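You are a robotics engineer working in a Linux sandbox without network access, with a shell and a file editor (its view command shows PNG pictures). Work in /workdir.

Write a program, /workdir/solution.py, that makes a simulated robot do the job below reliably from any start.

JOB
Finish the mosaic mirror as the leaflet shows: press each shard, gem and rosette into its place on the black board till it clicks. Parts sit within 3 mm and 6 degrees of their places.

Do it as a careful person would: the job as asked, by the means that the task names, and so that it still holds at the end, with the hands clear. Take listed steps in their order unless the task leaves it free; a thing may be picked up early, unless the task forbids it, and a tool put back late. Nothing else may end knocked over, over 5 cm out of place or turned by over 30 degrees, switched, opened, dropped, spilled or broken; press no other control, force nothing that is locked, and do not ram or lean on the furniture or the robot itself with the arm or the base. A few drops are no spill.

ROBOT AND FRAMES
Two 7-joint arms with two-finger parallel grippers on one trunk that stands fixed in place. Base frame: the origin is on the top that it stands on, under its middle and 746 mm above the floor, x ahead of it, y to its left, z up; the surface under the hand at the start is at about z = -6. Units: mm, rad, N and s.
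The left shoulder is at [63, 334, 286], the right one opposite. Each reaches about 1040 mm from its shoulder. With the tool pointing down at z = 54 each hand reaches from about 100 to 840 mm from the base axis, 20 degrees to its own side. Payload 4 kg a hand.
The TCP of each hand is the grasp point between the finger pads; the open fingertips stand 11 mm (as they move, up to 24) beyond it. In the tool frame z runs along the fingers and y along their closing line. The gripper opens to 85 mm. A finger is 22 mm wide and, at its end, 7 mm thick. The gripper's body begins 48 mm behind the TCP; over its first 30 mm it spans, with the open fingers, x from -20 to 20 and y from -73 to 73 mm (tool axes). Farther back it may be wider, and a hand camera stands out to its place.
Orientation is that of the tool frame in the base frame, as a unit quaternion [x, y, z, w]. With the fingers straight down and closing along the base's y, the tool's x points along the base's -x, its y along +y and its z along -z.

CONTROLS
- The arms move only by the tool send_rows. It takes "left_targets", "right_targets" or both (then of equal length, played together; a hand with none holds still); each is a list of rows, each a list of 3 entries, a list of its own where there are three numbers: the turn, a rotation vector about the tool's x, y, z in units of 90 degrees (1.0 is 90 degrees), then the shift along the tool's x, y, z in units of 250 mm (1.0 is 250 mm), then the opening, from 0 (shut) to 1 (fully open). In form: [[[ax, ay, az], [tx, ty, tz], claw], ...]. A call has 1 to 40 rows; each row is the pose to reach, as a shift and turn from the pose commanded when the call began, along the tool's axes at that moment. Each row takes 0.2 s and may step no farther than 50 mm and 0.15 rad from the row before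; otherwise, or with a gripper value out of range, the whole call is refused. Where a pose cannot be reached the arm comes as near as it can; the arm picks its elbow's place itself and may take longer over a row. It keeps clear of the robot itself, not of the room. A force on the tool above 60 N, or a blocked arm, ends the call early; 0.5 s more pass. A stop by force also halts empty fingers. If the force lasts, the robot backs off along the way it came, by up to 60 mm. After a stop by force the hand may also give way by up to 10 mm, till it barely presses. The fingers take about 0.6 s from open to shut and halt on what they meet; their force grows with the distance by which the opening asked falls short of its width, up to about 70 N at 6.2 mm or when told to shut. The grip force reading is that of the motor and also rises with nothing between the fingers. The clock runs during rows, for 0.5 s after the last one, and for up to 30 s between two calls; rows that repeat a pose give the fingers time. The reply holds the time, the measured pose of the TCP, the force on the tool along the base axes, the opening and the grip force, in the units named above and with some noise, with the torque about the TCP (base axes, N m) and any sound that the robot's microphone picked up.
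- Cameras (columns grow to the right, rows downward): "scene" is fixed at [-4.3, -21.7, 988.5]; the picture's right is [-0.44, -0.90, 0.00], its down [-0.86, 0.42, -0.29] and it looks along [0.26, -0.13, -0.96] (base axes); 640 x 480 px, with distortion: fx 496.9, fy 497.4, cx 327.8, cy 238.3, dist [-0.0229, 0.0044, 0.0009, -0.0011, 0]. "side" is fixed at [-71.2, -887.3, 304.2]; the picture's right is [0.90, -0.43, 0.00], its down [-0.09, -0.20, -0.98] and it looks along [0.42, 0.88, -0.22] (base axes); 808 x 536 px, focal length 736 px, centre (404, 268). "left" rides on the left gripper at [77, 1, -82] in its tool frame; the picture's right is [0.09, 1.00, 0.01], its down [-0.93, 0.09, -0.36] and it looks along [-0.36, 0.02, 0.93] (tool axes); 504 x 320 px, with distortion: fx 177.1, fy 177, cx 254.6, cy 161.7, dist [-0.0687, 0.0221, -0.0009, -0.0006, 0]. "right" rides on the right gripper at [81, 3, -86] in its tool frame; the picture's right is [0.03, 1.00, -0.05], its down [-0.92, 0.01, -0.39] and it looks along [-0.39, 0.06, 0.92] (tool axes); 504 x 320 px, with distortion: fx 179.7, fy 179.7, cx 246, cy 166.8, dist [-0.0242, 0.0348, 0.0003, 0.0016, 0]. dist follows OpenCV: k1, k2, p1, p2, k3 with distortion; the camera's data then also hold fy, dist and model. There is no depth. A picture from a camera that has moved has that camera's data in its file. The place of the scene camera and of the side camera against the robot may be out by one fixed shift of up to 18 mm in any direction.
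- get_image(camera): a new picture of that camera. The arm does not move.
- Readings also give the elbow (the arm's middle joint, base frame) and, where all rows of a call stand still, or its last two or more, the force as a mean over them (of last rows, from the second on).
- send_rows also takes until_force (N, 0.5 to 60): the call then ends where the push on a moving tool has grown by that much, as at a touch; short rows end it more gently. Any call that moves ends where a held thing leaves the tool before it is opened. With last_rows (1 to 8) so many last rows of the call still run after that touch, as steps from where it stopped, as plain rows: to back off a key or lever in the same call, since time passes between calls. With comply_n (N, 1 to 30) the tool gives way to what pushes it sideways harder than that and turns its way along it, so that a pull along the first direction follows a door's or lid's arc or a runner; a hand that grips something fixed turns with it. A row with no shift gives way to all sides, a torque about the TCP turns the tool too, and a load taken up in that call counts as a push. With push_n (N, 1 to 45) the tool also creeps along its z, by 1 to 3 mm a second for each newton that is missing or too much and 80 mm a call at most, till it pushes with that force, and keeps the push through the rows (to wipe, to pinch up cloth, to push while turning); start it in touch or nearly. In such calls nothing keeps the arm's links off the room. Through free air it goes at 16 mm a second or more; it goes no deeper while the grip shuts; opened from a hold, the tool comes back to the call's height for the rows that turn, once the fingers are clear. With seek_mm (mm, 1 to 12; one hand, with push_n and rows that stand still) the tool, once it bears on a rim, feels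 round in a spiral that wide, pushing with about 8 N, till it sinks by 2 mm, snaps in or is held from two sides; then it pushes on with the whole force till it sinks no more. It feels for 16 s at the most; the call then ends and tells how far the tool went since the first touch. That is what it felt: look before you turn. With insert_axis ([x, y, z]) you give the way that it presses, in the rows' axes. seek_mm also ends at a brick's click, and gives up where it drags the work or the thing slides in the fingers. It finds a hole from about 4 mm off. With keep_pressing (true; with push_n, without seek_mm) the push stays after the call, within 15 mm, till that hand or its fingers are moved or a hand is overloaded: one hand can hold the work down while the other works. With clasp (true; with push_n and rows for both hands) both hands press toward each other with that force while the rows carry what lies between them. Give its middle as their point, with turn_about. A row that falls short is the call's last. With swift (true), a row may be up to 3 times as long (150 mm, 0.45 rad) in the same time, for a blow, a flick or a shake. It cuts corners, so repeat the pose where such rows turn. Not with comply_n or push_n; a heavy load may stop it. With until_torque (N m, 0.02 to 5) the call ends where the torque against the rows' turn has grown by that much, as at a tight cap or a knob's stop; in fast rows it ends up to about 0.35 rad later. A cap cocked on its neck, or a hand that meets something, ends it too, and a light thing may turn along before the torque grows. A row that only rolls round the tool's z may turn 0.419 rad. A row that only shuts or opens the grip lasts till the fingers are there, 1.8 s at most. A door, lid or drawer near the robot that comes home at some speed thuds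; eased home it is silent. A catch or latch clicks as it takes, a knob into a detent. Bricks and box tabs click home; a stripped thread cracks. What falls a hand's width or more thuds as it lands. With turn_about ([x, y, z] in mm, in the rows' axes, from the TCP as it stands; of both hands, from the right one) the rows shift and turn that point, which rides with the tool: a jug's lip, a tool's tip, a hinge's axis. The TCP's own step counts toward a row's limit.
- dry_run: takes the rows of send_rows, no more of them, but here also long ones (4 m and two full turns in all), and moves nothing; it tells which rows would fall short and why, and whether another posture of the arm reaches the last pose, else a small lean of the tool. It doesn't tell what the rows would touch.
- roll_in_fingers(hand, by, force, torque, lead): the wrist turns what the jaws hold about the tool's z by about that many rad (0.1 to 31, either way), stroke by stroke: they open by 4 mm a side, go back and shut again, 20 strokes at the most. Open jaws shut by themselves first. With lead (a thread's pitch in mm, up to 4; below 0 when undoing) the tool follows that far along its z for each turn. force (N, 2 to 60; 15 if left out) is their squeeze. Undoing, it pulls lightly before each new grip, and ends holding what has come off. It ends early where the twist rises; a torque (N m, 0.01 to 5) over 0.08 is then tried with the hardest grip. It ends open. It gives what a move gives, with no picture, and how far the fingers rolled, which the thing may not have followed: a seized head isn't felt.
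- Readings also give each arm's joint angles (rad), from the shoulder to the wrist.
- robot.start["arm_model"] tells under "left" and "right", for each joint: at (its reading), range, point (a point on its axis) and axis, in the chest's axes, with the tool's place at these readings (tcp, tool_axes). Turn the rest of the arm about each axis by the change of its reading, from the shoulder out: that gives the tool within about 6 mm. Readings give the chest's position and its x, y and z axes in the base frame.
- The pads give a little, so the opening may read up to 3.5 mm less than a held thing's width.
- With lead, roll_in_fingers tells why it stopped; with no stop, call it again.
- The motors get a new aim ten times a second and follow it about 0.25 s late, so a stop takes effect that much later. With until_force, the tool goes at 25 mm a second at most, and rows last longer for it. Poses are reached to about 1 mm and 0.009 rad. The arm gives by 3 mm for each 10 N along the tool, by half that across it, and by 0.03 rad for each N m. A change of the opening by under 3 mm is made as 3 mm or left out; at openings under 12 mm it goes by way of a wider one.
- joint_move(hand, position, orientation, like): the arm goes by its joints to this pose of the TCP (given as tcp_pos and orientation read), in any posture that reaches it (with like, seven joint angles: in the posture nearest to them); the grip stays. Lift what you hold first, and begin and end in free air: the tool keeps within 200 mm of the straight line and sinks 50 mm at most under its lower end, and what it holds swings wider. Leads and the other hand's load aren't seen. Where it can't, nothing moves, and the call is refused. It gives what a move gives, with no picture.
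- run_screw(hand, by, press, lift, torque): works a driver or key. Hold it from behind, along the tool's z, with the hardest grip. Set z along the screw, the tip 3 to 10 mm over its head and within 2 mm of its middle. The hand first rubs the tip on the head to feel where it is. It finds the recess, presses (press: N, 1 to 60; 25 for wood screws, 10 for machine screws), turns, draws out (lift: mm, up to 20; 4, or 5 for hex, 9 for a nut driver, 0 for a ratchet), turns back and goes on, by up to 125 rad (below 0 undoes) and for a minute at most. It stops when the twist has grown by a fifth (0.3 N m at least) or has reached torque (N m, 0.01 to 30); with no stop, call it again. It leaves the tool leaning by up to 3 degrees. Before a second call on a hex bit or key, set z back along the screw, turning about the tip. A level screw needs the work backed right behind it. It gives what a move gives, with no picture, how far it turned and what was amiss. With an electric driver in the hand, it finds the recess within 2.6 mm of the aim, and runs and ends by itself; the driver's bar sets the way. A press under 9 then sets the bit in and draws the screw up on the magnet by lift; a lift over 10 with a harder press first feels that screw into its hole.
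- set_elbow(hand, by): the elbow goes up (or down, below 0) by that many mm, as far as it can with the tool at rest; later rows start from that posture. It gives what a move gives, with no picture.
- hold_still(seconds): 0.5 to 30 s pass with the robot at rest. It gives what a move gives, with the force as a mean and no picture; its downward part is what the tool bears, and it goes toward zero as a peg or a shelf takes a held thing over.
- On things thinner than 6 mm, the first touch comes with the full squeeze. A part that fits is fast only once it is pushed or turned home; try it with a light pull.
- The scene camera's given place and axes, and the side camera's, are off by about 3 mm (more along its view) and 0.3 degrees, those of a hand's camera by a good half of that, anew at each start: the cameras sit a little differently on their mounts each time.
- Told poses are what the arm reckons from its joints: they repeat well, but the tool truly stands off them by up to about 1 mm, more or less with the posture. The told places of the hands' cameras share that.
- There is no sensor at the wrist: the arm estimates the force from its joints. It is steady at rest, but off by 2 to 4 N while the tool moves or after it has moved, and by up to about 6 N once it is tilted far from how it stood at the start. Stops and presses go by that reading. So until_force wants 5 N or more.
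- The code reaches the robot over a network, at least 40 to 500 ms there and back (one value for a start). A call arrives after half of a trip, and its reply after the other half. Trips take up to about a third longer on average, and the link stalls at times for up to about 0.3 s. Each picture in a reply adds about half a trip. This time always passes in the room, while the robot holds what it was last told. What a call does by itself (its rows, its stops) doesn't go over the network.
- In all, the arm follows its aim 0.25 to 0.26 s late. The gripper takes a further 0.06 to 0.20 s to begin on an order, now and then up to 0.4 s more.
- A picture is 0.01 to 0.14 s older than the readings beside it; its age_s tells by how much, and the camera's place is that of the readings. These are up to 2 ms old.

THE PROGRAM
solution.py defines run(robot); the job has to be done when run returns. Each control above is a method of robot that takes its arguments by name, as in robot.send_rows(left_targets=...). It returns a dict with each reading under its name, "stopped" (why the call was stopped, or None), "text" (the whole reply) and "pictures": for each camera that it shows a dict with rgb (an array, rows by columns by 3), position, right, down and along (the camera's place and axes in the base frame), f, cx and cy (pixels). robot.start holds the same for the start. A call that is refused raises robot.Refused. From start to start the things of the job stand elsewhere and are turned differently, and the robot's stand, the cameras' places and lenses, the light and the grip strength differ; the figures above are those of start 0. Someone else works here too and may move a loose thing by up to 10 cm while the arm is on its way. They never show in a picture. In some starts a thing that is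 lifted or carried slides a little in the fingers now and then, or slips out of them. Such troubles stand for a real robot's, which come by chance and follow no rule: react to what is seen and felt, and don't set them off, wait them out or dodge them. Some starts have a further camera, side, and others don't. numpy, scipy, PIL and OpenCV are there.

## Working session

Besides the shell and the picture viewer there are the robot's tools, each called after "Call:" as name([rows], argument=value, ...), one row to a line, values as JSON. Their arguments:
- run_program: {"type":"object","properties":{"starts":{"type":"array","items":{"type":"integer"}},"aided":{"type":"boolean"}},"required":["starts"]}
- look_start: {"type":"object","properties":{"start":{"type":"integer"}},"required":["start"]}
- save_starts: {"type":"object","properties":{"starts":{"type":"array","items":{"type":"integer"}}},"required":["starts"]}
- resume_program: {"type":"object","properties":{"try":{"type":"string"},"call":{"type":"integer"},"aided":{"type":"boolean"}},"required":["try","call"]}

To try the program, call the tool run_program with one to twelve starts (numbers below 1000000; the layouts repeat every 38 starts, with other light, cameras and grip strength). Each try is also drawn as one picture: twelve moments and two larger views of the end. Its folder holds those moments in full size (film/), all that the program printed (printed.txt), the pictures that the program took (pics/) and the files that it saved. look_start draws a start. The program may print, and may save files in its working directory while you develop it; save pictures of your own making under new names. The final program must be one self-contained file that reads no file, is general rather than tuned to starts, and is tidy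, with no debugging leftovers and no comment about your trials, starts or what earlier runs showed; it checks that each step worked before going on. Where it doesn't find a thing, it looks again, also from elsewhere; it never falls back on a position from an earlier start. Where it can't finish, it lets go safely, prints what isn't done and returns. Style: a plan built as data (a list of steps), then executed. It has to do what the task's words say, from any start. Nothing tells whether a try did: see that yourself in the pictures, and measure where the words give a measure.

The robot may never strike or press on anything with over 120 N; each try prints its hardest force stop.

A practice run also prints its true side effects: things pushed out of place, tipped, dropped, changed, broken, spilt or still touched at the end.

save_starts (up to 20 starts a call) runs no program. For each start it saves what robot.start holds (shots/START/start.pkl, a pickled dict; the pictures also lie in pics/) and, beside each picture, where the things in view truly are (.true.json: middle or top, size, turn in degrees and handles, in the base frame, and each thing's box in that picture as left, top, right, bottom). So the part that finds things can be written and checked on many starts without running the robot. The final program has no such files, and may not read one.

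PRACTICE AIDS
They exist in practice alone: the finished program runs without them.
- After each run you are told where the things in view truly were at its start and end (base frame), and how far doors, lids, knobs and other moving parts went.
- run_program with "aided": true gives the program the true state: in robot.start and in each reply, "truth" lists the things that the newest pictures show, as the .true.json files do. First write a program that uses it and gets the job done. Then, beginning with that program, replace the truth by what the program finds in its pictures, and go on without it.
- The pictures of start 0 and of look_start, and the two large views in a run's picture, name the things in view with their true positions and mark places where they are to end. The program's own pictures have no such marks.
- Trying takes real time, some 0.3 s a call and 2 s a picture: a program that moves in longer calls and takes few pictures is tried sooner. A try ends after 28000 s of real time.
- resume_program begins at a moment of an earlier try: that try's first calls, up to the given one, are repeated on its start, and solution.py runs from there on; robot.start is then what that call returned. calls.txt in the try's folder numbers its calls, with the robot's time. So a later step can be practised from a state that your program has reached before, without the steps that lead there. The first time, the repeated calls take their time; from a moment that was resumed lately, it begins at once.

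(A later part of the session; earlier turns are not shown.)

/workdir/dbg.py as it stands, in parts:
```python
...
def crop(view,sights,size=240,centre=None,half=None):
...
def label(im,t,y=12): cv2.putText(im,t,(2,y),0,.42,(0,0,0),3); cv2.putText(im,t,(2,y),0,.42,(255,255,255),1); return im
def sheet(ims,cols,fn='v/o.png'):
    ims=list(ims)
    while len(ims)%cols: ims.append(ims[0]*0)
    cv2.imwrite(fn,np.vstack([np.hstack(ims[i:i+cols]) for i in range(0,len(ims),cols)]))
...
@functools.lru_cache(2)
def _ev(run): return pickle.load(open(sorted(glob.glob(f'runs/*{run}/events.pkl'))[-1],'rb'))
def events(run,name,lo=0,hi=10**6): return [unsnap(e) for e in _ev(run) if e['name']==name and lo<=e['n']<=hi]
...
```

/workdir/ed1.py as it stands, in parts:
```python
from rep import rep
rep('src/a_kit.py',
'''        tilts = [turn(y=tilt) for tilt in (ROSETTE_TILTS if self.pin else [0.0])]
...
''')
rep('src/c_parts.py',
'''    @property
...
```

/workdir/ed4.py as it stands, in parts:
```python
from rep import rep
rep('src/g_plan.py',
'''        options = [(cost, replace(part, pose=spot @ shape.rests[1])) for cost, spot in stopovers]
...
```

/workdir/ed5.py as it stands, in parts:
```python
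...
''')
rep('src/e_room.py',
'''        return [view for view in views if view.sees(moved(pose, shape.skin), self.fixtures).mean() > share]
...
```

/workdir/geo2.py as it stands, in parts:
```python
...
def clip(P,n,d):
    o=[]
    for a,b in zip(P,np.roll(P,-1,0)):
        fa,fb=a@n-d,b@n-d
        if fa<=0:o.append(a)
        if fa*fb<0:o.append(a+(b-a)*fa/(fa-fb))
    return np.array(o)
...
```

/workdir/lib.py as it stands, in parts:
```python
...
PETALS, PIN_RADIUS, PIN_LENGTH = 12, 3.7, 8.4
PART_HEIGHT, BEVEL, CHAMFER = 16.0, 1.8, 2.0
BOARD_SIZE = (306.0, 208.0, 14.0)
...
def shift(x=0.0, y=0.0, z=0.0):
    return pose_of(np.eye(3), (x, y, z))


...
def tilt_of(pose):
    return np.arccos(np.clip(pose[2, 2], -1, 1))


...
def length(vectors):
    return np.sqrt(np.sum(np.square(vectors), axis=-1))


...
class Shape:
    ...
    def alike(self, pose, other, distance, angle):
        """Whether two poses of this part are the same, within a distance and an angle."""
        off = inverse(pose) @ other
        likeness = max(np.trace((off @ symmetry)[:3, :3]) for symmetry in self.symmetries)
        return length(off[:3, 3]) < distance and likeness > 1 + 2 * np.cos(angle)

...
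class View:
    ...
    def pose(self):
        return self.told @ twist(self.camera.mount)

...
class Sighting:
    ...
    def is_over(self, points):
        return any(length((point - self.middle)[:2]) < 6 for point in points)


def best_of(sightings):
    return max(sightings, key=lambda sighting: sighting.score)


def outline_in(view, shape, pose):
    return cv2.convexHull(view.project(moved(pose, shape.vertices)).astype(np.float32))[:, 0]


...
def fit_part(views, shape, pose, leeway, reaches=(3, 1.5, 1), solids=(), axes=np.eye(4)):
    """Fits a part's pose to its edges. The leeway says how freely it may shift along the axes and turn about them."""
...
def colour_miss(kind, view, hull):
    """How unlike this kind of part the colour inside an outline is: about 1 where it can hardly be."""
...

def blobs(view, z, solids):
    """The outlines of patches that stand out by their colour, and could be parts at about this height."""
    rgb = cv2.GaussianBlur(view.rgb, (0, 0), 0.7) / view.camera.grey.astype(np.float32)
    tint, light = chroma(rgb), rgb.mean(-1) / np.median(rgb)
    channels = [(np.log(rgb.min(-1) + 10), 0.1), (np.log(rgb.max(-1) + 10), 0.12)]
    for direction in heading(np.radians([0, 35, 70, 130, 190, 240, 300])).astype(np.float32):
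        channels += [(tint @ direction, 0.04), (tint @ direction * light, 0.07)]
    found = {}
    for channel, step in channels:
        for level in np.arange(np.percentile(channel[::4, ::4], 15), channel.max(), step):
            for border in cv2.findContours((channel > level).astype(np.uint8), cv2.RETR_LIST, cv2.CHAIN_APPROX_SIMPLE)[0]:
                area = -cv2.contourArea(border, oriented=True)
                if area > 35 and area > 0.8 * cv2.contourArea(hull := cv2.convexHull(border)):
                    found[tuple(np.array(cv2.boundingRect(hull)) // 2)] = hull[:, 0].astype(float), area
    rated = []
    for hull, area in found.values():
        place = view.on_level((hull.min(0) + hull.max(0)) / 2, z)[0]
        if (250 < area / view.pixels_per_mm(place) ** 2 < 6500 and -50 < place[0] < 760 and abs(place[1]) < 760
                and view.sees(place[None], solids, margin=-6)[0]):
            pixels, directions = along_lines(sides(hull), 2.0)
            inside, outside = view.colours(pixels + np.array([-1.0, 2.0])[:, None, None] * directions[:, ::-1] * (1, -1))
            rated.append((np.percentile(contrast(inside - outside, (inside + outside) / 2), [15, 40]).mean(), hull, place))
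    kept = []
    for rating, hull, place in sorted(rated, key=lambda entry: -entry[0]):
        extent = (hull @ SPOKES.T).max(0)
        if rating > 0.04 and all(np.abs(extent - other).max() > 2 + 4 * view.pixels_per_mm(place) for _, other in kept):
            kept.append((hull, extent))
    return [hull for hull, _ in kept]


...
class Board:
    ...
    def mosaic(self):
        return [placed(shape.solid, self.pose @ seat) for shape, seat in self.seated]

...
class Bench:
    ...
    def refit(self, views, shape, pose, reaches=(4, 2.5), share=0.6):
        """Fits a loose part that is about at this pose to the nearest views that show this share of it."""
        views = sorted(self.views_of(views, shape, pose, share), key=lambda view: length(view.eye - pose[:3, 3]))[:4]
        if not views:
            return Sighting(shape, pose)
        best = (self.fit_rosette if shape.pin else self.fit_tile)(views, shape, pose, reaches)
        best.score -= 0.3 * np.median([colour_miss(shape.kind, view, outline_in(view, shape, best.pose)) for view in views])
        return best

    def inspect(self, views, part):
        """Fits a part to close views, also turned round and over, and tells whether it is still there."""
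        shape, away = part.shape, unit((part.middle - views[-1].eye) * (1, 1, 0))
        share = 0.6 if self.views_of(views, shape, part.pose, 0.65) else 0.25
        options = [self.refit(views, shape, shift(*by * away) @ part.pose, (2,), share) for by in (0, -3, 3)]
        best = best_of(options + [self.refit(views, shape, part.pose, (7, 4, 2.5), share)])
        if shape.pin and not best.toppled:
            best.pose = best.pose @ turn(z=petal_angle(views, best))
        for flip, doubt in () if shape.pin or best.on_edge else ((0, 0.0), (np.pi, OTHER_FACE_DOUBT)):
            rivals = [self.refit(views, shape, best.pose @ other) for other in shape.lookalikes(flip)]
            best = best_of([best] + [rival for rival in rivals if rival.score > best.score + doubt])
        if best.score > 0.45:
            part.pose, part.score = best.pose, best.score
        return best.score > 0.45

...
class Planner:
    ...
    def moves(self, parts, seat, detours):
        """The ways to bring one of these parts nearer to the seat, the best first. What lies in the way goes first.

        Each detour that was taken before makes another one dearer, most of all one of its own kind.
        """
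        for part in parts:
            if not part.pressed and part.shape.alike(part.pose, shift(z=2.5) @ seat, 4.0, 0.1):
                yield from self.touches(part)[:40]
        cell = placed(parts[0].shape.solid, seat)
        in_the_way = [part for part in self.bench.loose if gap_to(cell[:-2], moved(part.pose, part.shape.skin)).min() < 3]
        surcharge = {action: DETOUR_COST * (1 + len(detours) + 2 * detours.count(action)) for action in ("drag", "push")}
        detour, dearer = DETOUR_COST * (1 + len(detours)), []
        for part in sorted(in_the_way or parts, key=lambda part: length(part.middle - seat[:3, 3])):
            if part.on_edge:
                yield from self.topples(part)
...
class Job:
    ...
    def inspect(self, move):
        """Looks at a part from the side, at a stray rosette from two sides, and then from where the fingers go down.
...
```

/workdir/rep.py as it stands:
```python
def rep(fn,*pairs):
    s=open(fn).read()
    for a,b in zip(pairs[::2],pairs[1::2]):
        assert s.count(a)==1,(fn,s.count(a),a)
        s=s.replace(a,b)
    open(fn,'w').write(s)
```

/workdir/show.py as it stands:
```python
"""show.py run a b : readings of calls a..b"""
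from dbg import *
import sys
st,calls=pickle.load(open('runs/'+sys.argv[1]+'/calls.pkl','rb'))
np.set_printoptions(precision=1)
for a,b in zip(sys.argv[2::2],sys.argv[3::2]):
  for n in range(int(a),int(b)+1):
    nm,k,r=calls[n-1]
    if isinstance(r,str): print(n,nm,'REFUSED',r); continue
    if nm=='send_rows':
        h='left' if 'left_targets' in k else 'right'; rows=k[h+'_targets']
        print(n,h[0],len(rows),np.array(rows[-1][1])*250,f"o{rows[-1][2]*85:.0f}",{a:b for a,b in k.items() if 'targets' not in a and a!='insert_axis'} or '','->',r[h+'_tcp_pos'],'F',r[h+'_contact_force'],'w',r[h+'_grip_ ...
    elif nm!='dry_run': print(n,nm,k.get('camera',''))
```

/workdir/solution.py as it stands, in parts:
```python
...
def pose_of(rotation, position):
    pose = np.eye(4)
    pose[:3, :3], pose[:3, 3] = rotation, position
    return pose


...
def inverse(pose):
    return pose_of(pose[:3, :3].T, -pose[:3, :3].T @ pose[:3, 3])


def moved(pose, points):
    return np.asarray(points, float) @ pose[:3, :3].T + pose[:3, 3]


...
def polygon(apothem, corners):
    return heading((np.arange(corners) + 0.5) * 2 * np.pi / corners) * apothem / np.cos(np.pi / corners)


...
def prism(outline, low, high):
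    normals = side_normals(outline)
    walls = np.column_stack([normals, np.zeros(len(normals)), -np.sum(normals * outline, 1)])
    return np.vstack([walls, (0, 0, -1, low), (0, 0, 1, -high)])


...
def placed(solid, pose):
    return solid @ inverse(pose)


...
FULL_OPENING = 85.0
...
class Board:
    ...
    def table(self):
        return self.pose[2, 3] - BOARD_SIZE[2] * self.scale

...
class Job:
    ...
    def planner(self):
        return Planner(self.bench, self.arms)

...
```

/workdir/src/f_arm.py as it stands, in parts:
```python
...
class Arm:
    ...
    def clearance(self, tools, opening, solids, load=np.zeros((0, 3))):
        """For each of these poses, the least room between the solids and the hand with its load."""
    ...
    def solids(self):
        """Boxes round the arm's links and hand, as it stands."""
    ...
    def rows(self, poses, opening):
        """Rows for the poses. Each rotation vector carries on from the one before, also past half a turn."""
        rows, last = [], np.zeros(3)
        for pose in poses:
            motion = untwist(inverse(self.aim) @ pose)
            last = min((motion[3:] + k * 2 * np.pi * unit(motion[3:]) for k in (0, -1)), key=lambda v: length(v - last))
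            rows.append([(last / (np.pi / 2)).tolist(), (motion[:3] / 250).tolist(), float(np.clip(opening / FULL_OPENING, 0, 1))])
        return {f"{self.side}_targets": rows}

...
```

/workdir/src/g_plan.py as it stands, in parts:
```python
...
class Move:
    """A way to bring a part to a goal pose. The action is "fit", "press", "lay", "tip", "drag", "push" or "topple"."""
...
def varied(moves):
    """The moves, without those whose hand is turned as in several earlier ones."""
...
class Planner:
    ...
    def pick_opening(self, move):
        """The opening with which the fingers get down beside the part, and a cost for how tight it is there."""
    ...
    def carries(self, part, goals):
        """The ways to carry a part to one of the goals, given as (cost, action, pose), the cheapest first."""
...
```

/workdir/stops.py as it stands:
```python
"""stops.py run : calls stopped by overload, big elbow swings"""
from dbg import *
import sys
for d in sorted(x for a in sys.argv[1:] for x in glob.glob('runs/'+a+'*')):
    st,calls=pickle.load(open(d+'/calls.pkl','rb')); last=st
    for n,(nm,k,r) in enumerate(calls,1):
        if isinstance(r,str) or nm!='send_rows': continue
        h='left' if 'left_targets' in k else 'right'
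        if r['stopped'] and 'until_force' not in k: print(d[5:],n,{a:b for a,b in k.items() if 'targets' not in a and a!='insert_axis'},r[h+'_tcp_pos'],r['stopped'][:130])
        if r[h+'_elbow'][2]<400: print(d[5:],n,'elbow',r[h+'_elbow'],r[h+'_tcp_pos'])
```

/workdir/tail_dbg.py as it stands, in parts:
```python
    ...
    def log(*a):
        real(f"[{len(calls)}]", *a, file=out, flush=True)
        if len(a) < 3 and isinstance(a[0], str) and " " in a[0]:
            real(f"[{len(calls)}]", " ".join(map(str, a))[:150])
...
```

```bash
cd /workdir && grep -E '==|seated|heard|contact|held' runs/031_start975640/log.txt | cut -c1-100 | sed -n 1,42p; python stops.py 031 | cut -c1-170
```

```text
[72] == teal push left [ 184.7 -392.8   19.6] s0.75 tilt0.00 lean0.25 c14.6
[88] == teal fit right [ 166.1 -387.7   19.6] s0.79 tilt0.00 lean0.57 c9.1
[96] held 0.72 [-0.1  0.  -0.   0.   0.   0. ]
[98] contact [0.1 0.7 2.2] False
[101] heard snap [-5.2, -6.9, 37.9]
[105] seated 0.61 [ 0.4  0.1 -0.2] [318.  -61.2] -98.7
[113] == pink fit right [ 314.9 -381.1   20.4] s0.60 tilt0.10 lean0.19 c2.0
[121] held 0.4 [ 3.9 -0.1 -0.  -0.   0.  -0. ]
[123] contact [-0.2  1.   5.1] False
[139] == pink press right [372.6 -10.2  24.7] s0.86 tilt0.00 lean0.00 c0.0
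[146] heard snap [-8.2, -8.1, 44.4]
[149] seated 0.95 [-0.  -0.1  0. ] [318.3 -62.5] -98.8
[157] == yellow fit right [208.5 199.8  14.5] s0.84 tilt0.19 lean0.00 c1.3
[165] held 0.57 [-0.   0.1  0.  -0.   0.  -0. ]
[167] contact [-0.1  0.2  1.2] False
[204] == yellow push left [390.5 -70.4  21.2] s0.57 tilt0.35 lean0.35 c18.5
[226] == yellow fit right [388.3 -83.7  26.1] s0.81 tilt0.00 lean0.00 c0.8
[234] held 0.56 [-0.2  0.  -0.   0.   0.  -0. ]
[237] held 0.54 [-0.3 -0.2 -0.  -0.   0.   0. ]
[239] contact [-0.1 -0.1  6.7] False
[242] held 0.58 [-0.2  0.1 -0.  -0.   0.  -0. ]
[244] contact [-1.2 -0.3  6.1] False
[262] == yellow press right [388.6 -85.7  24.7] s0.71 tilt0.00 lean0.00 c0.0
[268] heard snap [-8.0, -6.6, 37.4]
[269] heard pop [-0.4, -1.1, 0.4]
[270] heard snap [-0.6, -0.7, -0.7]
[271] seated 0.78 [-0.1 -0.1  0. ] [314.2 -75.2] -101.2
[282] == blue fit left [ 317.6 -307.    19.6] s0.77 tilt0.00 lean0.00 c1.6
[290] held 0.66 [ 0.1  0.3  0.  -0.   0.   0.1]
[292] contact [ 0.4 -0.1  2.3] False
[311] == blue press left [ 358.3 -136.2   24.7] s0.86 tilt0.00 lean0.00 c0.0
[318] heard snap [-6.6, 9.0, 40.1]
[321] seated 0.84 [0.1 0.3 0.2] [314.6 -75.2] -101.2
[332] == red fit right [254.  296.4  19.6] s0.70 tilt0.00 lean0.00 c0.8
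[340] held 0.6 [-0.1  0.1 -0.  -0.   0.   0.1]
[342] contact [-0.2 -0.6  1.9] False
[348] heard snap [-2.4, -0.5, -0.1]
[350] seated 0.69 [-0.   0.1 -0. ] [313.9 -75.1] -101.3
[397] == green lay left [383.9 275.7  19.6] s0.84 tilt0.00 lean0.57 c9.6
[417] == green fit right [157.1 -85.8   7.3] s0.97 tilt0.00 lean0.00 c1.6
[425] held 0.61 [-0.1  0.   0.9  0.  -0.  -0. ]
[427] contact [0.8 0.1 3.1] False
031_start110523 249 {} [285.4, -320.3, 40.4] stopped in row 2 (left hand): the arm was blocked (hand on something outside); the commanded pose is now the measured one
031_start110523 310 {} [233.9, -284.0, 70.7] stopped in row 16 (left hand): the held thing left the tool; the commanded pose is now the measured one
031_start110523 667 {'push_n': 12, 'seek_mm': 4} [206.4, -356.3, 42.8] stopped in row 2 (right hand): it sank and bears again, or is held from two sides; the commanded po
031_start302267 382 {'push_n': 12, 'seek_mm': 4} [371.1, 75.6, 41.5] stopped in row 2 (left hand): it sank and bears again, or is held from two sides; the commanded pose 
031_start793238 134 elbow [470.1, -332.1, 383.0] [226.5, -8.4, 67.9]
031_start793238 136 elbow [472.9, -333.0, 365.0] [227.0, -7.7, 47.2]
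031_start793238 137 elbow [474.1, -330.0, 361.9] [227.2, -7.5, 39.8]
031_start793238 138 elbow [474.1, -330.0, 361.9] [227.2, -7.5, 39.8]
031_start793238 139 elbow [474.0, -329.9, 363.1] [227.3, -7.7, 40.7]
031_start793238 140 elbow [468.9, -333.0, 387.0] [227.4, -7.2, 75.6]
031_start929581 216 {} [375.8, -85.3, 67.2] stopped in row 8 (left hand): the held thing left the tool; the commanded pose is now the measured one
031_start929581 259 {'push_n': 10} [400.8, 4.4, 33.9] stopped in row 13 (right hand): the force on the tool passed its limit at 60 N (the readings are from after the stop
031_start929581 395 {} [215.5, -315.3, 68.3] stopped in row 5 (left hand): the held thing left the tool; the commanded pose is now the measured one
031_start929581 437 elbow [407.8, 114.1, 381.1] [166.0, -306.0, 20.5]
031_start929581 438 elbow [408.0, 114.0, 382.0] [166.3, -306.2, 20.8]
031_start929581 587 {} [446.2, -55.0, 50.6] stopped in row 4 (right hand): the held thing left the tool; the commanded pose is now the measured one
```

```bash
cd /workdir && python show.py 031_start975640 166 176 205 210 266 271; grep -E '==' runs/031_start929581/log.txt | cut -c1-100 | sed -n 4,9p; python show.py 031_start929581 255 261; python - <<'E'
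from dbg import *
ims=[]
for r,lo,hi in (('031_start975640',170,204),('031_start929581',217,259)):
  for e in events(r,'inspect',lo,hi):
    b,views,p=e['after']
    print(r,e['n'],e['result'],p.middle,round(p.score,2),round(tilt_of(p.pose),2))
    ims+=[label(crop(v,[p],300),f"{r[9:]}:{e['n']}") for v in (views*2)[-2:]]
sheet(ims,4)
E
```

```text
166 r 4 [ 0.2  0.5 20.2] o0  -> [390.7, -72.0, 50.7] F [-0.4, -1.2, -0.9] w 36.0 37.1  
167 r 4 [-0.5  0.2 15.4] o0 {'until_force': 6} -> [390.8, -72.4, 44.5] F [-1.6, -0.4, -1.3] w 36.0 36.7 stopped in row 4 (right hand): the force on the tool changed by as muc 
168 r 5 [ 0.1 -0.2 10. ] o0  -> [390.9, -71.9, 44.3] F [-6.2, -3.9, 20.8] w 36.0 36.8  
169 r 4 [-0.4 -0.7  6.8] o0  -> [390.8, -71.9, 44.0] F [-7.1, -5.7, 33.4] w 35.5 36.3  
170 r 3 [-0.7 -0.8  4. ] o0  -> [390.9, -71.5, 41.5] F [-6.1, -6.1, 35.9] w 35.5 36.8  
171 r 3 [-0.7 -0.6  3.4] o0  -> [391.0, -71.5, 41.3] F [-7.0, -6.6, 44.2] w 35.5 36.3  
172 r 2 [-0.8 -0.7  1.6] o0  -> [391.0, -71.5, 41.3] F [-5.3, -5.7, 45.8] w 35.5 36.8  
173 r 2 [-0.6 -0.5  1.2] o0  -> [391.0, -71.5, 41.3] F [-5.3, -4.4, 47.5] w 35.5 36.3  
174 r 5 [  4.    3.6 -23.8] o0  -> [391.0, -71.6, 41.8] F [-1.6, -1.3, 0.2] w 35.5 36.4  
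175 r 1 [0. 0. 0.] o43  -> [391.0, -71.6, 41.8] F [-1.0, -0.7, -1.1] w 42.7 0.0  
176 r 3 [  0.1  -0.  -35. ] o43  -> [391.1, -71.9, 76.4] F [-0.9, -0.7, -0.7] w 42.7 0.1  
206 l 7 [-16.9 -56.    4.4] o0  -> [422.1, -18.8, 77.3] F [1.6, -3.7, 0.6] w 0.0 29.0  
207 l 9 [-0.3  0.4 34.3] o0 {'until_force': 9} -> [421.5, -19.1, 42.6] F [3.2, -2.7, 1.2] w 0.0 30.1  
208 l 6 [ 3.1 23.  -0.2] o0 {'until_force': 12} -> [414.7, -36.1, 43.5] F [2.5, 4.1, -0.5] w 0.0 30.3  
209 l 3 [  0.   -0.  -34.2] o0  -> [412.5, -40.8, 77.6] F [-0.6, -2.8, -2.2] w 0.0 29.9  
266 r 6 [-0.1 -0.2 20.3] o0 {'until_force': 5} -> [388.9, -86.0, 55.1] F [-1.9, -1.0, 0.3] w 0.0 27.6 stopped in row 5 (right hand): the force on the tool changed by as muc 
267 r 5 [-0.2 -0.1 10. ] o0  -> [389.1, -85.6, 54.8] F [-6.5, -4.6, 22.3] w 0.0 26.8  
268 r 4 [-0.9  0.   8. ] o0  -> [388.5, -86.2, 53.8] F [-8.0, -6.6, 37.4] w 0.0 26.6  snap
269 r 4 [  0.6   0.  -16.7] o0  -> [388.3, -86.2, 53.8] F [-0.4, -1.1, 0.4] w 0.0 27.3  pop
270 r 3 [  0.1   0.4 -35. ] o50  -> [388.0, -85.9, 89.1] F [-0.6, -0.7, -0.7] w 49.2 0.1  snap
271 get_image right
[184] == yellow fit right [239.2  72.4  14.3] s0.86 tilt0.00 lean0.00 c0.8
[209] == blue fit left [317.2 102.   14.3] s0.83 tilt0.00 lean0.00 c0.7
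[254] == blue drag right [367.5 -10.7   2.4] s0.60 tilt0.00 lean0.00 c37.3
[268] == blue push right [399.2   5.1   2.4] s0.82 tilt0.00 lean0.00 c44.2
[283] == blue fit left [461.4  12.9   2.4] s0.89 tilt0.00 lean0.38 c7.1
[309] == red fit right [107.  179.3   2.4] s0.75 tilt0.00 lean0.00 c0.9
256 r 6 [-0.9  1.4  0.1] o0  -> [367.6, -10.6, 76.1] F [0.4, -1.5, -0.3] w 0.0 30.6  
257 r 3 [ 0.2  0.  31.7] o0  -> [367.2, -10.3, 44.6] F [0.1, 0.6, -0.2] w 0.0 30.8  
258 r 6 [-0.1  0.5 20.2] o0 {'until_force': 5} -> [367.9, -11.0, 34.0] F [-0.7, 0.0, 0.9] w 0.0 29.5 stopped in row 5 (right hand): the force on the tool changed by as muc 
259 r 13 [36.9 15.3  0.2] o0 {'push_n': 10} -> [400.8, 4.4, 33.9] F [0.0, -1.4, 2.3] w 0.0 29.3 stopped in row 13 (right hand): the force on the tool passed its limit 
260 r 3 [  0.1   0.  -30. ] o0  -> [401.5, 3.8, 64.1] F [1.0, 0.9, -0.8] w 0.0 30.2  
031_start975640 185 True [398.82 -75.81  29.47] 0.55 0.09
031_start975640 194 True [393.61 -70.39  24.69] 0.83 0.0
031_start975640 203 True [390.52 -70.35  21.23] 0.57 0.35
031_start929581 253 True [367.54 -10.67   2.41] 0.6 0.0
```

View /workdir/v/o.png

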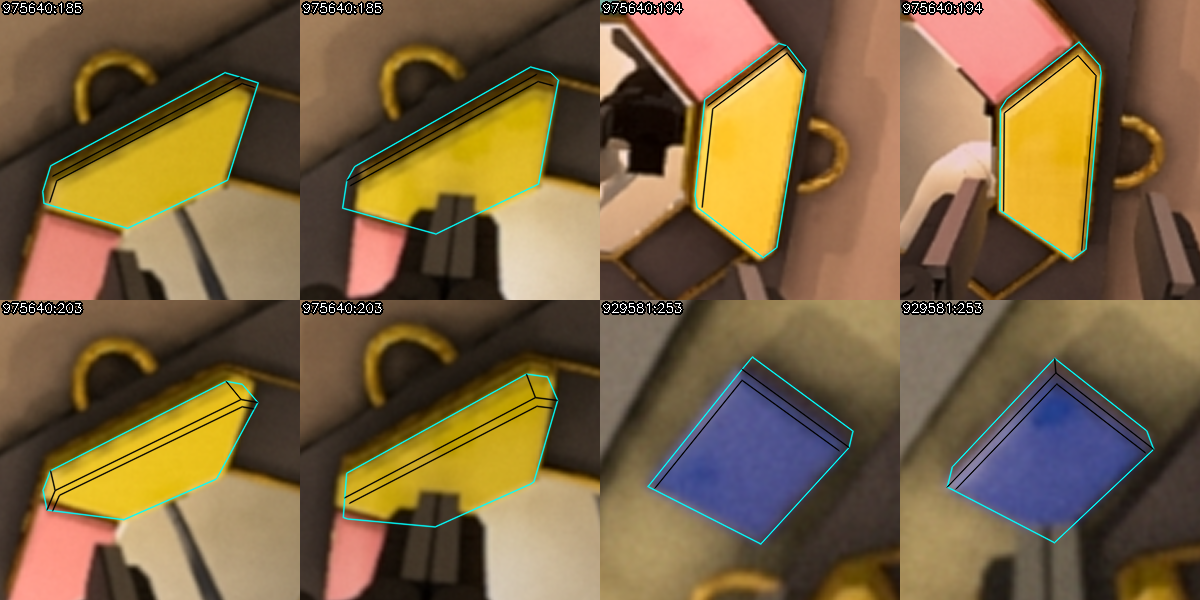

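```bash
cd /workdir && cat > t63.py <<'E'
from dbg import *
import os,re
from multiprocessing import Pool
def work(d):
    r=d[5:]; out=[]
    if not os.path.exists(d+'/events.pkl'): return out
    L=[(int(l[1:l.index(']')]),l) for l in open(d+'/log.txt') if l.startswith('[') and l[1].isdigit()]
    if not any(' press ' in l and '==' in l for n,l in L): return out
    try: ev=events(r,'inspect')
    except Exception as x: return out
    for e in ev:
        b,views,p=e['args']; s=p.shape
        seats=[b.board.pose@seat@sym for seat in s.seats for sym in s.symmetries[:1] if s.alike(p.pose,shift(z=2.5)@b.board.pose@seat,4,.1)]
        if not seats or s.pin: continue
        f=fit_part(views,s,shift(z=2.5)@seats[0],(0.3,0.3,0.3,1e-3,1e-3,3e-3),solids=b.board.mosaic())
        f.score-=0.3*np.median([colour_miss(s.kind,v,outline_in(v,s,f.pose)) for v in views])
        q=replace(p); ok=b.inspect(views,q)
        at=s.alike(q.pose,shift(z=2.5)@seats[0],4,.1)
        nxt=[l.split(']',1)[1].split()[:3] for n,l in L if n>=e['n'] and ('==' in l or 'snap' in l)][:2]
        out.append((round(f.score-q.score,2),r,e['n'],s.kind,round(f.score,2),round(q.score,2),ok,at,[x[2] if x[0]=='==' else x[1] for x in nxt]))
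    return out
with Pool(6) as P: R=sum(P.map(work,sorted(glob.glob('runs/0[23]*_start*')+glob.glob('runs/01[789]*_start*'))),[])
R.sort(); print(len(R))
for x in R[:14]: print(*x)
print('not at seat:')
for x in R:
    if not x[7] or not x[6]: print(*x)
E
python t63.py
```

```text
128
-0.31 025_start701988 1222 orange 0.39 0.7 True False ['press', 'fit']
-0.3 030_start975640 251 blue 0.56 0.86 True True ['press', 'snap']
-0.29 025_start701988 929 orange 0.47 0.76 True False ['press', 'press']
-0.26 025_start701988 395 orange 0.34 0.6 True True ['press', 'fit']
-0.25 020_start472893 261 red 0.44 0.69 True True ['press', 'snap']
-0.25 025_start701988 783 orange 0.42 0.67 True True ['press', 'fit']
-0.23 025_start701988 1817 orange 0.56 0.79 True False ['press', 'fit']
-0.22 025_start701988 1611 orange 0.6 0.81 True False ['press', 'fit']
-0.22 025_start701988 1629 orange 0.56 0.78 True False ['fit', 'press']
-0.21 025_start701988 466 orange 0.54 0.74 True False ['fit', 'press']
-0.21 025_start701988 654 orange 0.52 0.73 True True ['press', 'fit']
-0.21 025_start701988 979 orange 0.49 0.69 True True ['press', 'fit']
-0.21 025_start701988 1192 orange 0.57 0.78 True False ['fit', 'press']
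-0.21 025_start701988 1479 orange 0.5 0.71 True True ['press', 'fit']
not at seat:
-0.31 025_start701988 1222 orange 0.39 0.7 True False ['press', 'fit']
-0.29 025_start701988 929 orange 0.47 0.76 True False ['press', 'press']
-0.23 025_start701988 1817 orange 0.56 0.79 True False ['press', 'fit']
-0.22 025_start701988 1611 orange 0.6 0.81 True False ['press', 'fit']
-0.22 025_start701988 1629 orange 0.56 0.78 True False ['fit', 'press']
-0.21 025_start701988 466 orange 0.54 0.74 True False ['fit', 'press']
-0.21 025_start701988 1192 orange 0.57 0.78 True False ['fit', 'press']
-0.2 025_start701988 415 orange 0.55 0.74 True False ['fit', 'press']
-0.2 025_start701988 447 orange 0.48 0.68 True False ['press', 'fit']
-0.2 025_start701988 722 orange 0.55 0.76 True False ['fit', 'press']
-0.19 025_start701988 1174 orange 0.6 0.8 True False ['press', 'fit']
-0.18 025_start701988 1928 orange 0.33 0.5 True False ['fit', 'fit']
-0.15 025_start701988 1293 orange 0.32 0.48 True False ['fit', 'press']
-0.11 028_start506818 406 orange 0.64 0.75 True False ['fit', 'press']
-0.1 025_start701988 1659 orange 0.72 0.82 True False ['press', 'fit']
-0.02 031_start975640 185 yellow 0.53 0.55 True False ['push', 'fit']
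-0.01 030_start975640 186 yellow 0.55 0.56 True False ['press', 'snap']
-0.0 031_start975640 203 yellow 0.56 0.57 True False ['push', 'fit']
0.01 025_start701988 515 orange 0.64 0.63 True False ['fit', 'fit']
0.02 019_start947735 274 green 0.93 0.9 True False ['fit', 'press']
0.13 019_start947735 293 green 0.86 0.73 True False ['fit', 'press']
```

```bash
cd /workdir && python - <<'E'
from rep import rep
rep('src/c_parts.py',
'''def blobs(view, z, solids):
''','''def colour_doubt(views, part):
    return 0.3 * np.median([colour_miss(part.shape.kind, view, outline_in(view, part.shape, part.pose)) for view in views])


def blobs(view, z, solids):
''',
'''        return any(length((point - self.middle)[:2]) < 6 for point in points)
''','''        return any(length((point - self.middle)[:2]) < 6 for point in points)

    def lies_in(self, seat):
        return self.shape.alike(self.pose, shift(z=CLICK_TRAVEL) @ seat, 4.0, 0.1)
''')
rep('src/a_kit.py','PART_HEIGHT, BEVEL, CHAMFER = 16.0, 1.8, 2.0','PART_HEIGHT, BEVEL, CHAMFER, CLICK_TRAVEL = 16.0, 1.8, 2.0, 2.5')
rep('src/g_plan.py','part.shape.alike(part.pose, shift(z=2.5) @ seat, 4.0, 0.1):','part.lies_in(seat):')
rep('src/e_room.py',
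'''        best.score -= 0.3 * np.median([colour_miss(shape.kind, view, outline_in(view, shape, best.pose)) for view in views])
''','''        best.score -= colour_doubt(views, best)
''',
'''        best = best_of(options + [self.refit(views, shape, part.pose, (7, 4, 2.5), share)])
''','''        for seat in self.board.pose @ shape.seats:
            if part.lies_in(seat) and not shape.pin:  # there the gold rims can mislead a free fit
                leeway = (0.3, 0.3, 0.3, 0.001, 0.001, 0.003)
                options.append(fit_part(views, shape, shift(z=CLICK_TRAVEL) @ seat, leeway, solids=self.board.mosaic()))
                options[-1].score += 0.08 - colour_doubt(views, options[-1])
        best = best_of(options + [self.refit(views, shape, part.pose, (7, 4, 2.5), share)])
''')
E
sh build.sh; python undefined.py lib.py; python t63.py | sed -n '/not at seat/,$p' | grep -v 701988
sh build.sh final; python undefined.py solution.py; grep -n -i -E 'DBG|pickle|open\(|trial|start [0-9]|earlier|print\(' solution.py; awk 'length>135' solution.py | wc -l; wc -l solution.py; python -c "import solution"; python -m pyflakes solution.py 2>/dev/null | head
```

```text
not at seat:
-0.11 028_start506818 406 orange 0.64 0.75 True False ['fit', 'press']
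1529:    """The moves, without those whose hand is turned as in several earlier ones."""
2117:                print(f"{step.name}: {trouble}")
2149:            print("Not done:", "; ".join(step.name for step in plan[k:]))
2151:    print("The mosaic mirror is finished.")
2
2151 solution.py
```

```bash
cd /workdir && for f in $(grep -l -E 'heard.*pop' runs/0[123]*/log.txt); do echo $f; grep -E 'heard|==' $f | grep -B2 -A2 -E 'heard.*pop' | cut -c1-90; done; awk 'length>128 {print FILENAME": "FNR": "$0}' src/*.py; grep -h heard runs/0[23]*/log.txt | sed -E 's/^\[[0-9]+\] heard //; s/ \[.*//' | sort | uniq -c
```

```text
runs/012_start11/log.txt
[98] == pink fit right [ 341.  -353.    13.8] s0.74 tilt0.00 lean0.00 c0.9
[111] heard snap [-6.0, -12.1, 39.4]
[113] heard pop [0.7, -0.2, -1.2]
[114] heard snap [0.5, -0.5, -1.9]
[154] == pink fit left [380.1  27.5  19. ] s0.64 tilt0.00 lean0.00 c0.7
[159] heard pop [-0.3, -1.0, -0.8]
[167] heard snap [-4.6, -0.7, 37.0]
[181] == yellow fit right [205.9 243.7   6.5] s0.82 tilt0.20 lean0.00 c2.0
runs/019_start317803/log.txt
[141] == pink press left [382.5  42.7  15.4] s0.78 tilt0.00 lean0.00 c0.0
[147] heard snap [-6.2, 8.7, 38.9]
[148] heard pop [0.1, 1.2, 1.0]
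[149] heard snap [-0.1, 1.1, -0.8]
[160] == yellow fit right [250.4 229.4  10.4] s0.77 tilt0.00 lean0.00 c0.9
runs/019_start78740/log.txt
[145] == pink press left [347.1  31.9  19.4] s0.75 tilt0.00 lean0.00 c0.0
[150] heard snap [-2.7, 6.7, 20.8]
[151] heard pop [1.6, 1.7, -0.7]
[152] heard snap [1.6, 0.2, -0.8]
[163] == yellow fit right [202.6 151.5  14.2] s0.83 tilt0.00 lean0.00 c1.1
runs/024_start129691/log.txt
[247] == blue fit left [344.2  65.6  12.2] s0.90 tilt0.00 lean0.00 c0.9
[260] heard snap [-6.9, 9.3, 31.3]
[261] heard pop [-1.8, -0.4, 0.9]
[271] == blue press left [ 367.5 -220.9   16.9] s0.94 tilt0.00 lean0.00 c0.0
[279] heard snap [-8.1, 12.9, 43.4]
runs/024_start773609/log.txt
[117] == teal press right [304.6  59.1  16. ] s0.90 tilt0.00 lean0.00 c0.0
[122] heard snap [-1.6, -4.6, 20.6]
[123] heard pop [1.4, 0.5, 1.3]
[124] heard snap [0.9, 1.3, 0.6]
[133] == pink push right [359.8 314.9  11. ] s0.84 tilt0.00 lean0.42 c9.7
runs/031_start975640/log.txt
[262] == yellow press right [388.6 -85.7  24.7] s0.71 tilt0.00 lean0.00 c0.0
[268] heard snap [-8.0, -6.6, 37.4]
[269] heard pop [-0.4, -1.1, 0.4]
[270] heard snap [-0.6, -0.7, -0.7]
[282] == blue fit left [ 317.6 -307.    19.6] s0.77 tilt0.00 lean0.00 c1.6
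src/e_room.py: 101:                 self.sockets = [moved(new @ inverse(old), hole) if length(hole - old[:3, 3]) < 200 else hole for hole in self.sockets]
src/f_arm.py: 117:         strain = 2 * lean + 0.1 * np.abs(spin) + np.maximum(np.abs(spin) - 2.2, 0) * 3 + np.maximum(np.abs(bearing) - 1, 0) * 20 * steep
src/f_arm.py: 188:             first, last = (shift(ahead, 0, low + height - pose[2, 3]) @ pose if pose[2, 3] < low + height else pose for pose in ends)
src/f_arm.py: 221:             solids.append(placed(prism(polygon(48, 12), -30, length(b - a) + 45), pose_of(np.array([x, np.cross(z, x), z]).T, a)))
src/f_arm.py: 232:             rows.append([(last / (np.pi / 2)).tolist(), (motion[:3] / 250).tolist(), float(np.clip(opening / FULL_OPENING, 0, 1))])
src/g_plan.py: 135:         """Level frames where the part could lie with room all round, handy for an arm that reaches its seat, with their costs."""
src/g_plan.py: 161:             return [(cost + 4 * (tilt_of(rest) - tilt_of(part.pose)), spot @ rest) for cost, spot in stopovers for rest in rests]
src/g_plan.py: 188:             if opening and all(move.arm.clearance(move.place, width, solids)[0] > 1.0 for width in (part.shape.width, move.release)):
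src/g_plan.py: 205:             moves += [Move(costs[k], "press", arm, part, inverse(part.pose) @ free[k], part.pose) for k in np.argsort(costs)[:100]]
src/g_plan.py: 215:                 best = min(best, table[a, k] + planner.pick_opening(Move(0.0, "lay", self.arms[a], there, poses[k], there.pose))[1])
src/g_plan.py: 289:                 yield from varied(self.carries(part, [(cost + z / 2, "tip", spot @ shift(z=z) @ end) for (cost, spot), z, end in places]))
src/h_job.py: 215:             print("held", round(held.score, 2), untwist(move.grip @ inverse(arm.tool) @ held.pose) * [1, 1, 1, 57, 57, 57])  # DBG
src/h_job.py: 294:         print("seated", round(seen.score, 2), untwist(inverse(place) @ seen.pose)[[0, 1, 5]] * [1, 1, 57], bench.board.pose[:2, 3], round(yaw_of(bench.board.pose) * 57.3, 1))  # DBG
src/h_job.py: 318:             print("==", kind, move.action, move.arm.side, move.part.middle, f"s{move.part.score:.2f} tilt{tilt_of(move.part.pose):.2f} lean{np.arccos(-move.grip[2, 2]):.2f} c{move.cost:.1f}")  # DBG
      3 pop
    824 snap
      1 thud
```

```bash
cd /workdir && python - <<'E'
from rep import rep
rep('src/e_room.py',
'''                self.sockets = [moved(new @ inverse(old), hole) if length(hole - old[:3, 3]) < 200 else hole for hole in self.sockets]
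''','''                self.sockets = [moved(new @ inverse(old), hole) if length(hole - old[:3, 3]) < 200 else hole
                                for hole in self.sockets]
''')
rep('src/f_arm.py',
'''        strain = 2 * lean + 0.1 * np.abs(spin) + np.maximum(np.abs(spin) - 2.2, 0) * 3 + np.maximum(np.abs(bearing) - 1, 0) * 20 * steep
''','''        strain = 2 * lean + 0.1 * np.abs(spin) + np.maximum(np.abs(spin) - 2.2, 0) * 3
        strain += np.maximum(np.abs(bearing) - 1, 0) * 20 * steep
''',
'''            first, last = (shift(ahead, 0, low + height - pose[2, 3]) @ pose if pose[2, 3] < low + height else pose for pose in ends)
''','''            first, last = (shift(ahead, 0, low + height - pose[2, 3]) @ pose if pose[2, 3] < low + height else pose
                           for pose in ends)
''',
'''            solids.append(placed(prism(polygon(48, 12), -30, length(b - a) + 45), pose_of(np.array([x, np.cross(z, x), z]).T, a)))
''','''            frame = pose_of(np.array([x, np.cross(z, x), z]).T, a)
            solids.append(placed(prism(polygon(48, 12), -30, length(b - a) + 45), frame))
''',
'''        rows, last = [], np.zeros(3)
''','''        rows, last, claw = [], np.zeros(3), float(np.clip(opening / FULL_OPENING, 0, 1))
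''',
'''(motion[:3] / 250).tolist(), float(np.clip(opening / FULL_OPENING, 0, 1))])''','''(motion[:3] / 250).tolist(), claw])''')
rep('src/g_plan.py',
'''"""Level frames where the part could lie with room all round, handy for an arm that reaches its seat, with their costs."""''',
'''"""Level frames where the part could lie with room all round, handy for its seat, with their costs."""''',
'''            return [(cost + 4 * (tilt_of(rest) - tilt_of(part.pose)), spot @ rest) for cost, spot in stopovers for rest in rests]
''','''            return [(cost + 4 * (tilt_of(rest) - tilt_of(part.pose)), spot @ rest)
                    for cost, spot in stopovers for rest in rests]
''',
'''            if opening and all(move.arm.clearance(move.place, width, solids)[0] > 1.0 for width in (part.shape.width, move.release)):
''','''            widths = part.shape.width, move.release
            if opening and all(move.arm.clearance(move.place, width, solids)[0] > 1.0 for width in widths):
''',
'''            moves += [Move(costs[k], "press", arm, part, inverse(part.pose) @ free[k], part.pose) for k in np.argsort(costs)[:100]]
''','''            moves += [Move(costs[k], "press", arm, part, inverse(part.pose) @ free[k], part.pose)
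                      for k in np.argsort(costs)[:100]]
''',
'''                best = min(best, table[a, k] + planner.pick_opening(Move(0.0, "lay", self.arms[a], there, poses[k], there.pose))[1])
''','''                move = Move(0.0, "lay", self.arms[a], there, poses[k], there.pose)
                best = min(best, table[a, k] + planner.pick_opening(move)[1])
''',
'''                yield from varied(self.carries(part, [(cost + z / 2, "tip", spot @ shift(z=z) @ end) for (cost, spot), z, end in places]))
''','''                tips = [(cost + z / 2, "tip", spot @ shift(z=z) @ end) for (cost, spot), z, end in places]
                yield from varied(self.carries(part, tips))
''',
'''"""The moves, without those whose hand is turned as in several earlier ones."""''',
'''"""The moves, with only a few for each way in which the hand is turned."""''')
E
rm -rf src_v8; cp -r src src_v8; sh build.sh final; python undefined.py solution.py; python -c "import solution"; grep -c DBG solution.py; tail -32 solution.py
python - <<'E'
import random
random.seed(77)
L=list(range(38)); random.shuffle(L)
print([random.randrange(1000,26000)*38+l for l in L])
E
```

```text
0
                    break
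        return False


@dataclass
class Step:
    name: str
    action: object
    arguments: tuple = ()
    tries: int = 4
    looks_again: bool = False


def build_plan():
    plan = [Step("find the board and the parts", Job.get_bearings)]
    for kinds in LEAFLET:
        for k, kind in enumerate(kinds):
            number = kinds[:k].count(kind)
            name = f"the {kind} shard" if kind in SHARDS else f"{kind} {number + 1}"
            plan.append(Step(f"press in {name}", Job.fit, (kind, number), tries=10, looks_again=True))
    return plan + [Step("move the hands clear", Job.clear_away)]


def run(robot):
    job, plan = Job(robot), build_plan()
    for k, step in enumerate(plan):
        if not job.carry_out(step):
            with suppress(Setback, robot.Refused):
                job.clear_away()
            print("Not done:", "; ".join(step.name for step in plan[k:]))
            return
    print("The mosaic mirror is finished.")
[906157, 735428, 582923, 779294, 914957, 708836, 133010, 162325, 918828, 959068, 302035, 963339, 447501, 147275, 156182, 756347, 612300, 136767, 707894, 170605, 376588, 591774, 818823, 725403, 189276, 475599, 697570, 108218, 541139, 973197, 763340, 792090, 699131, 346595, 310893, 751082, 626070, 539350]
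```

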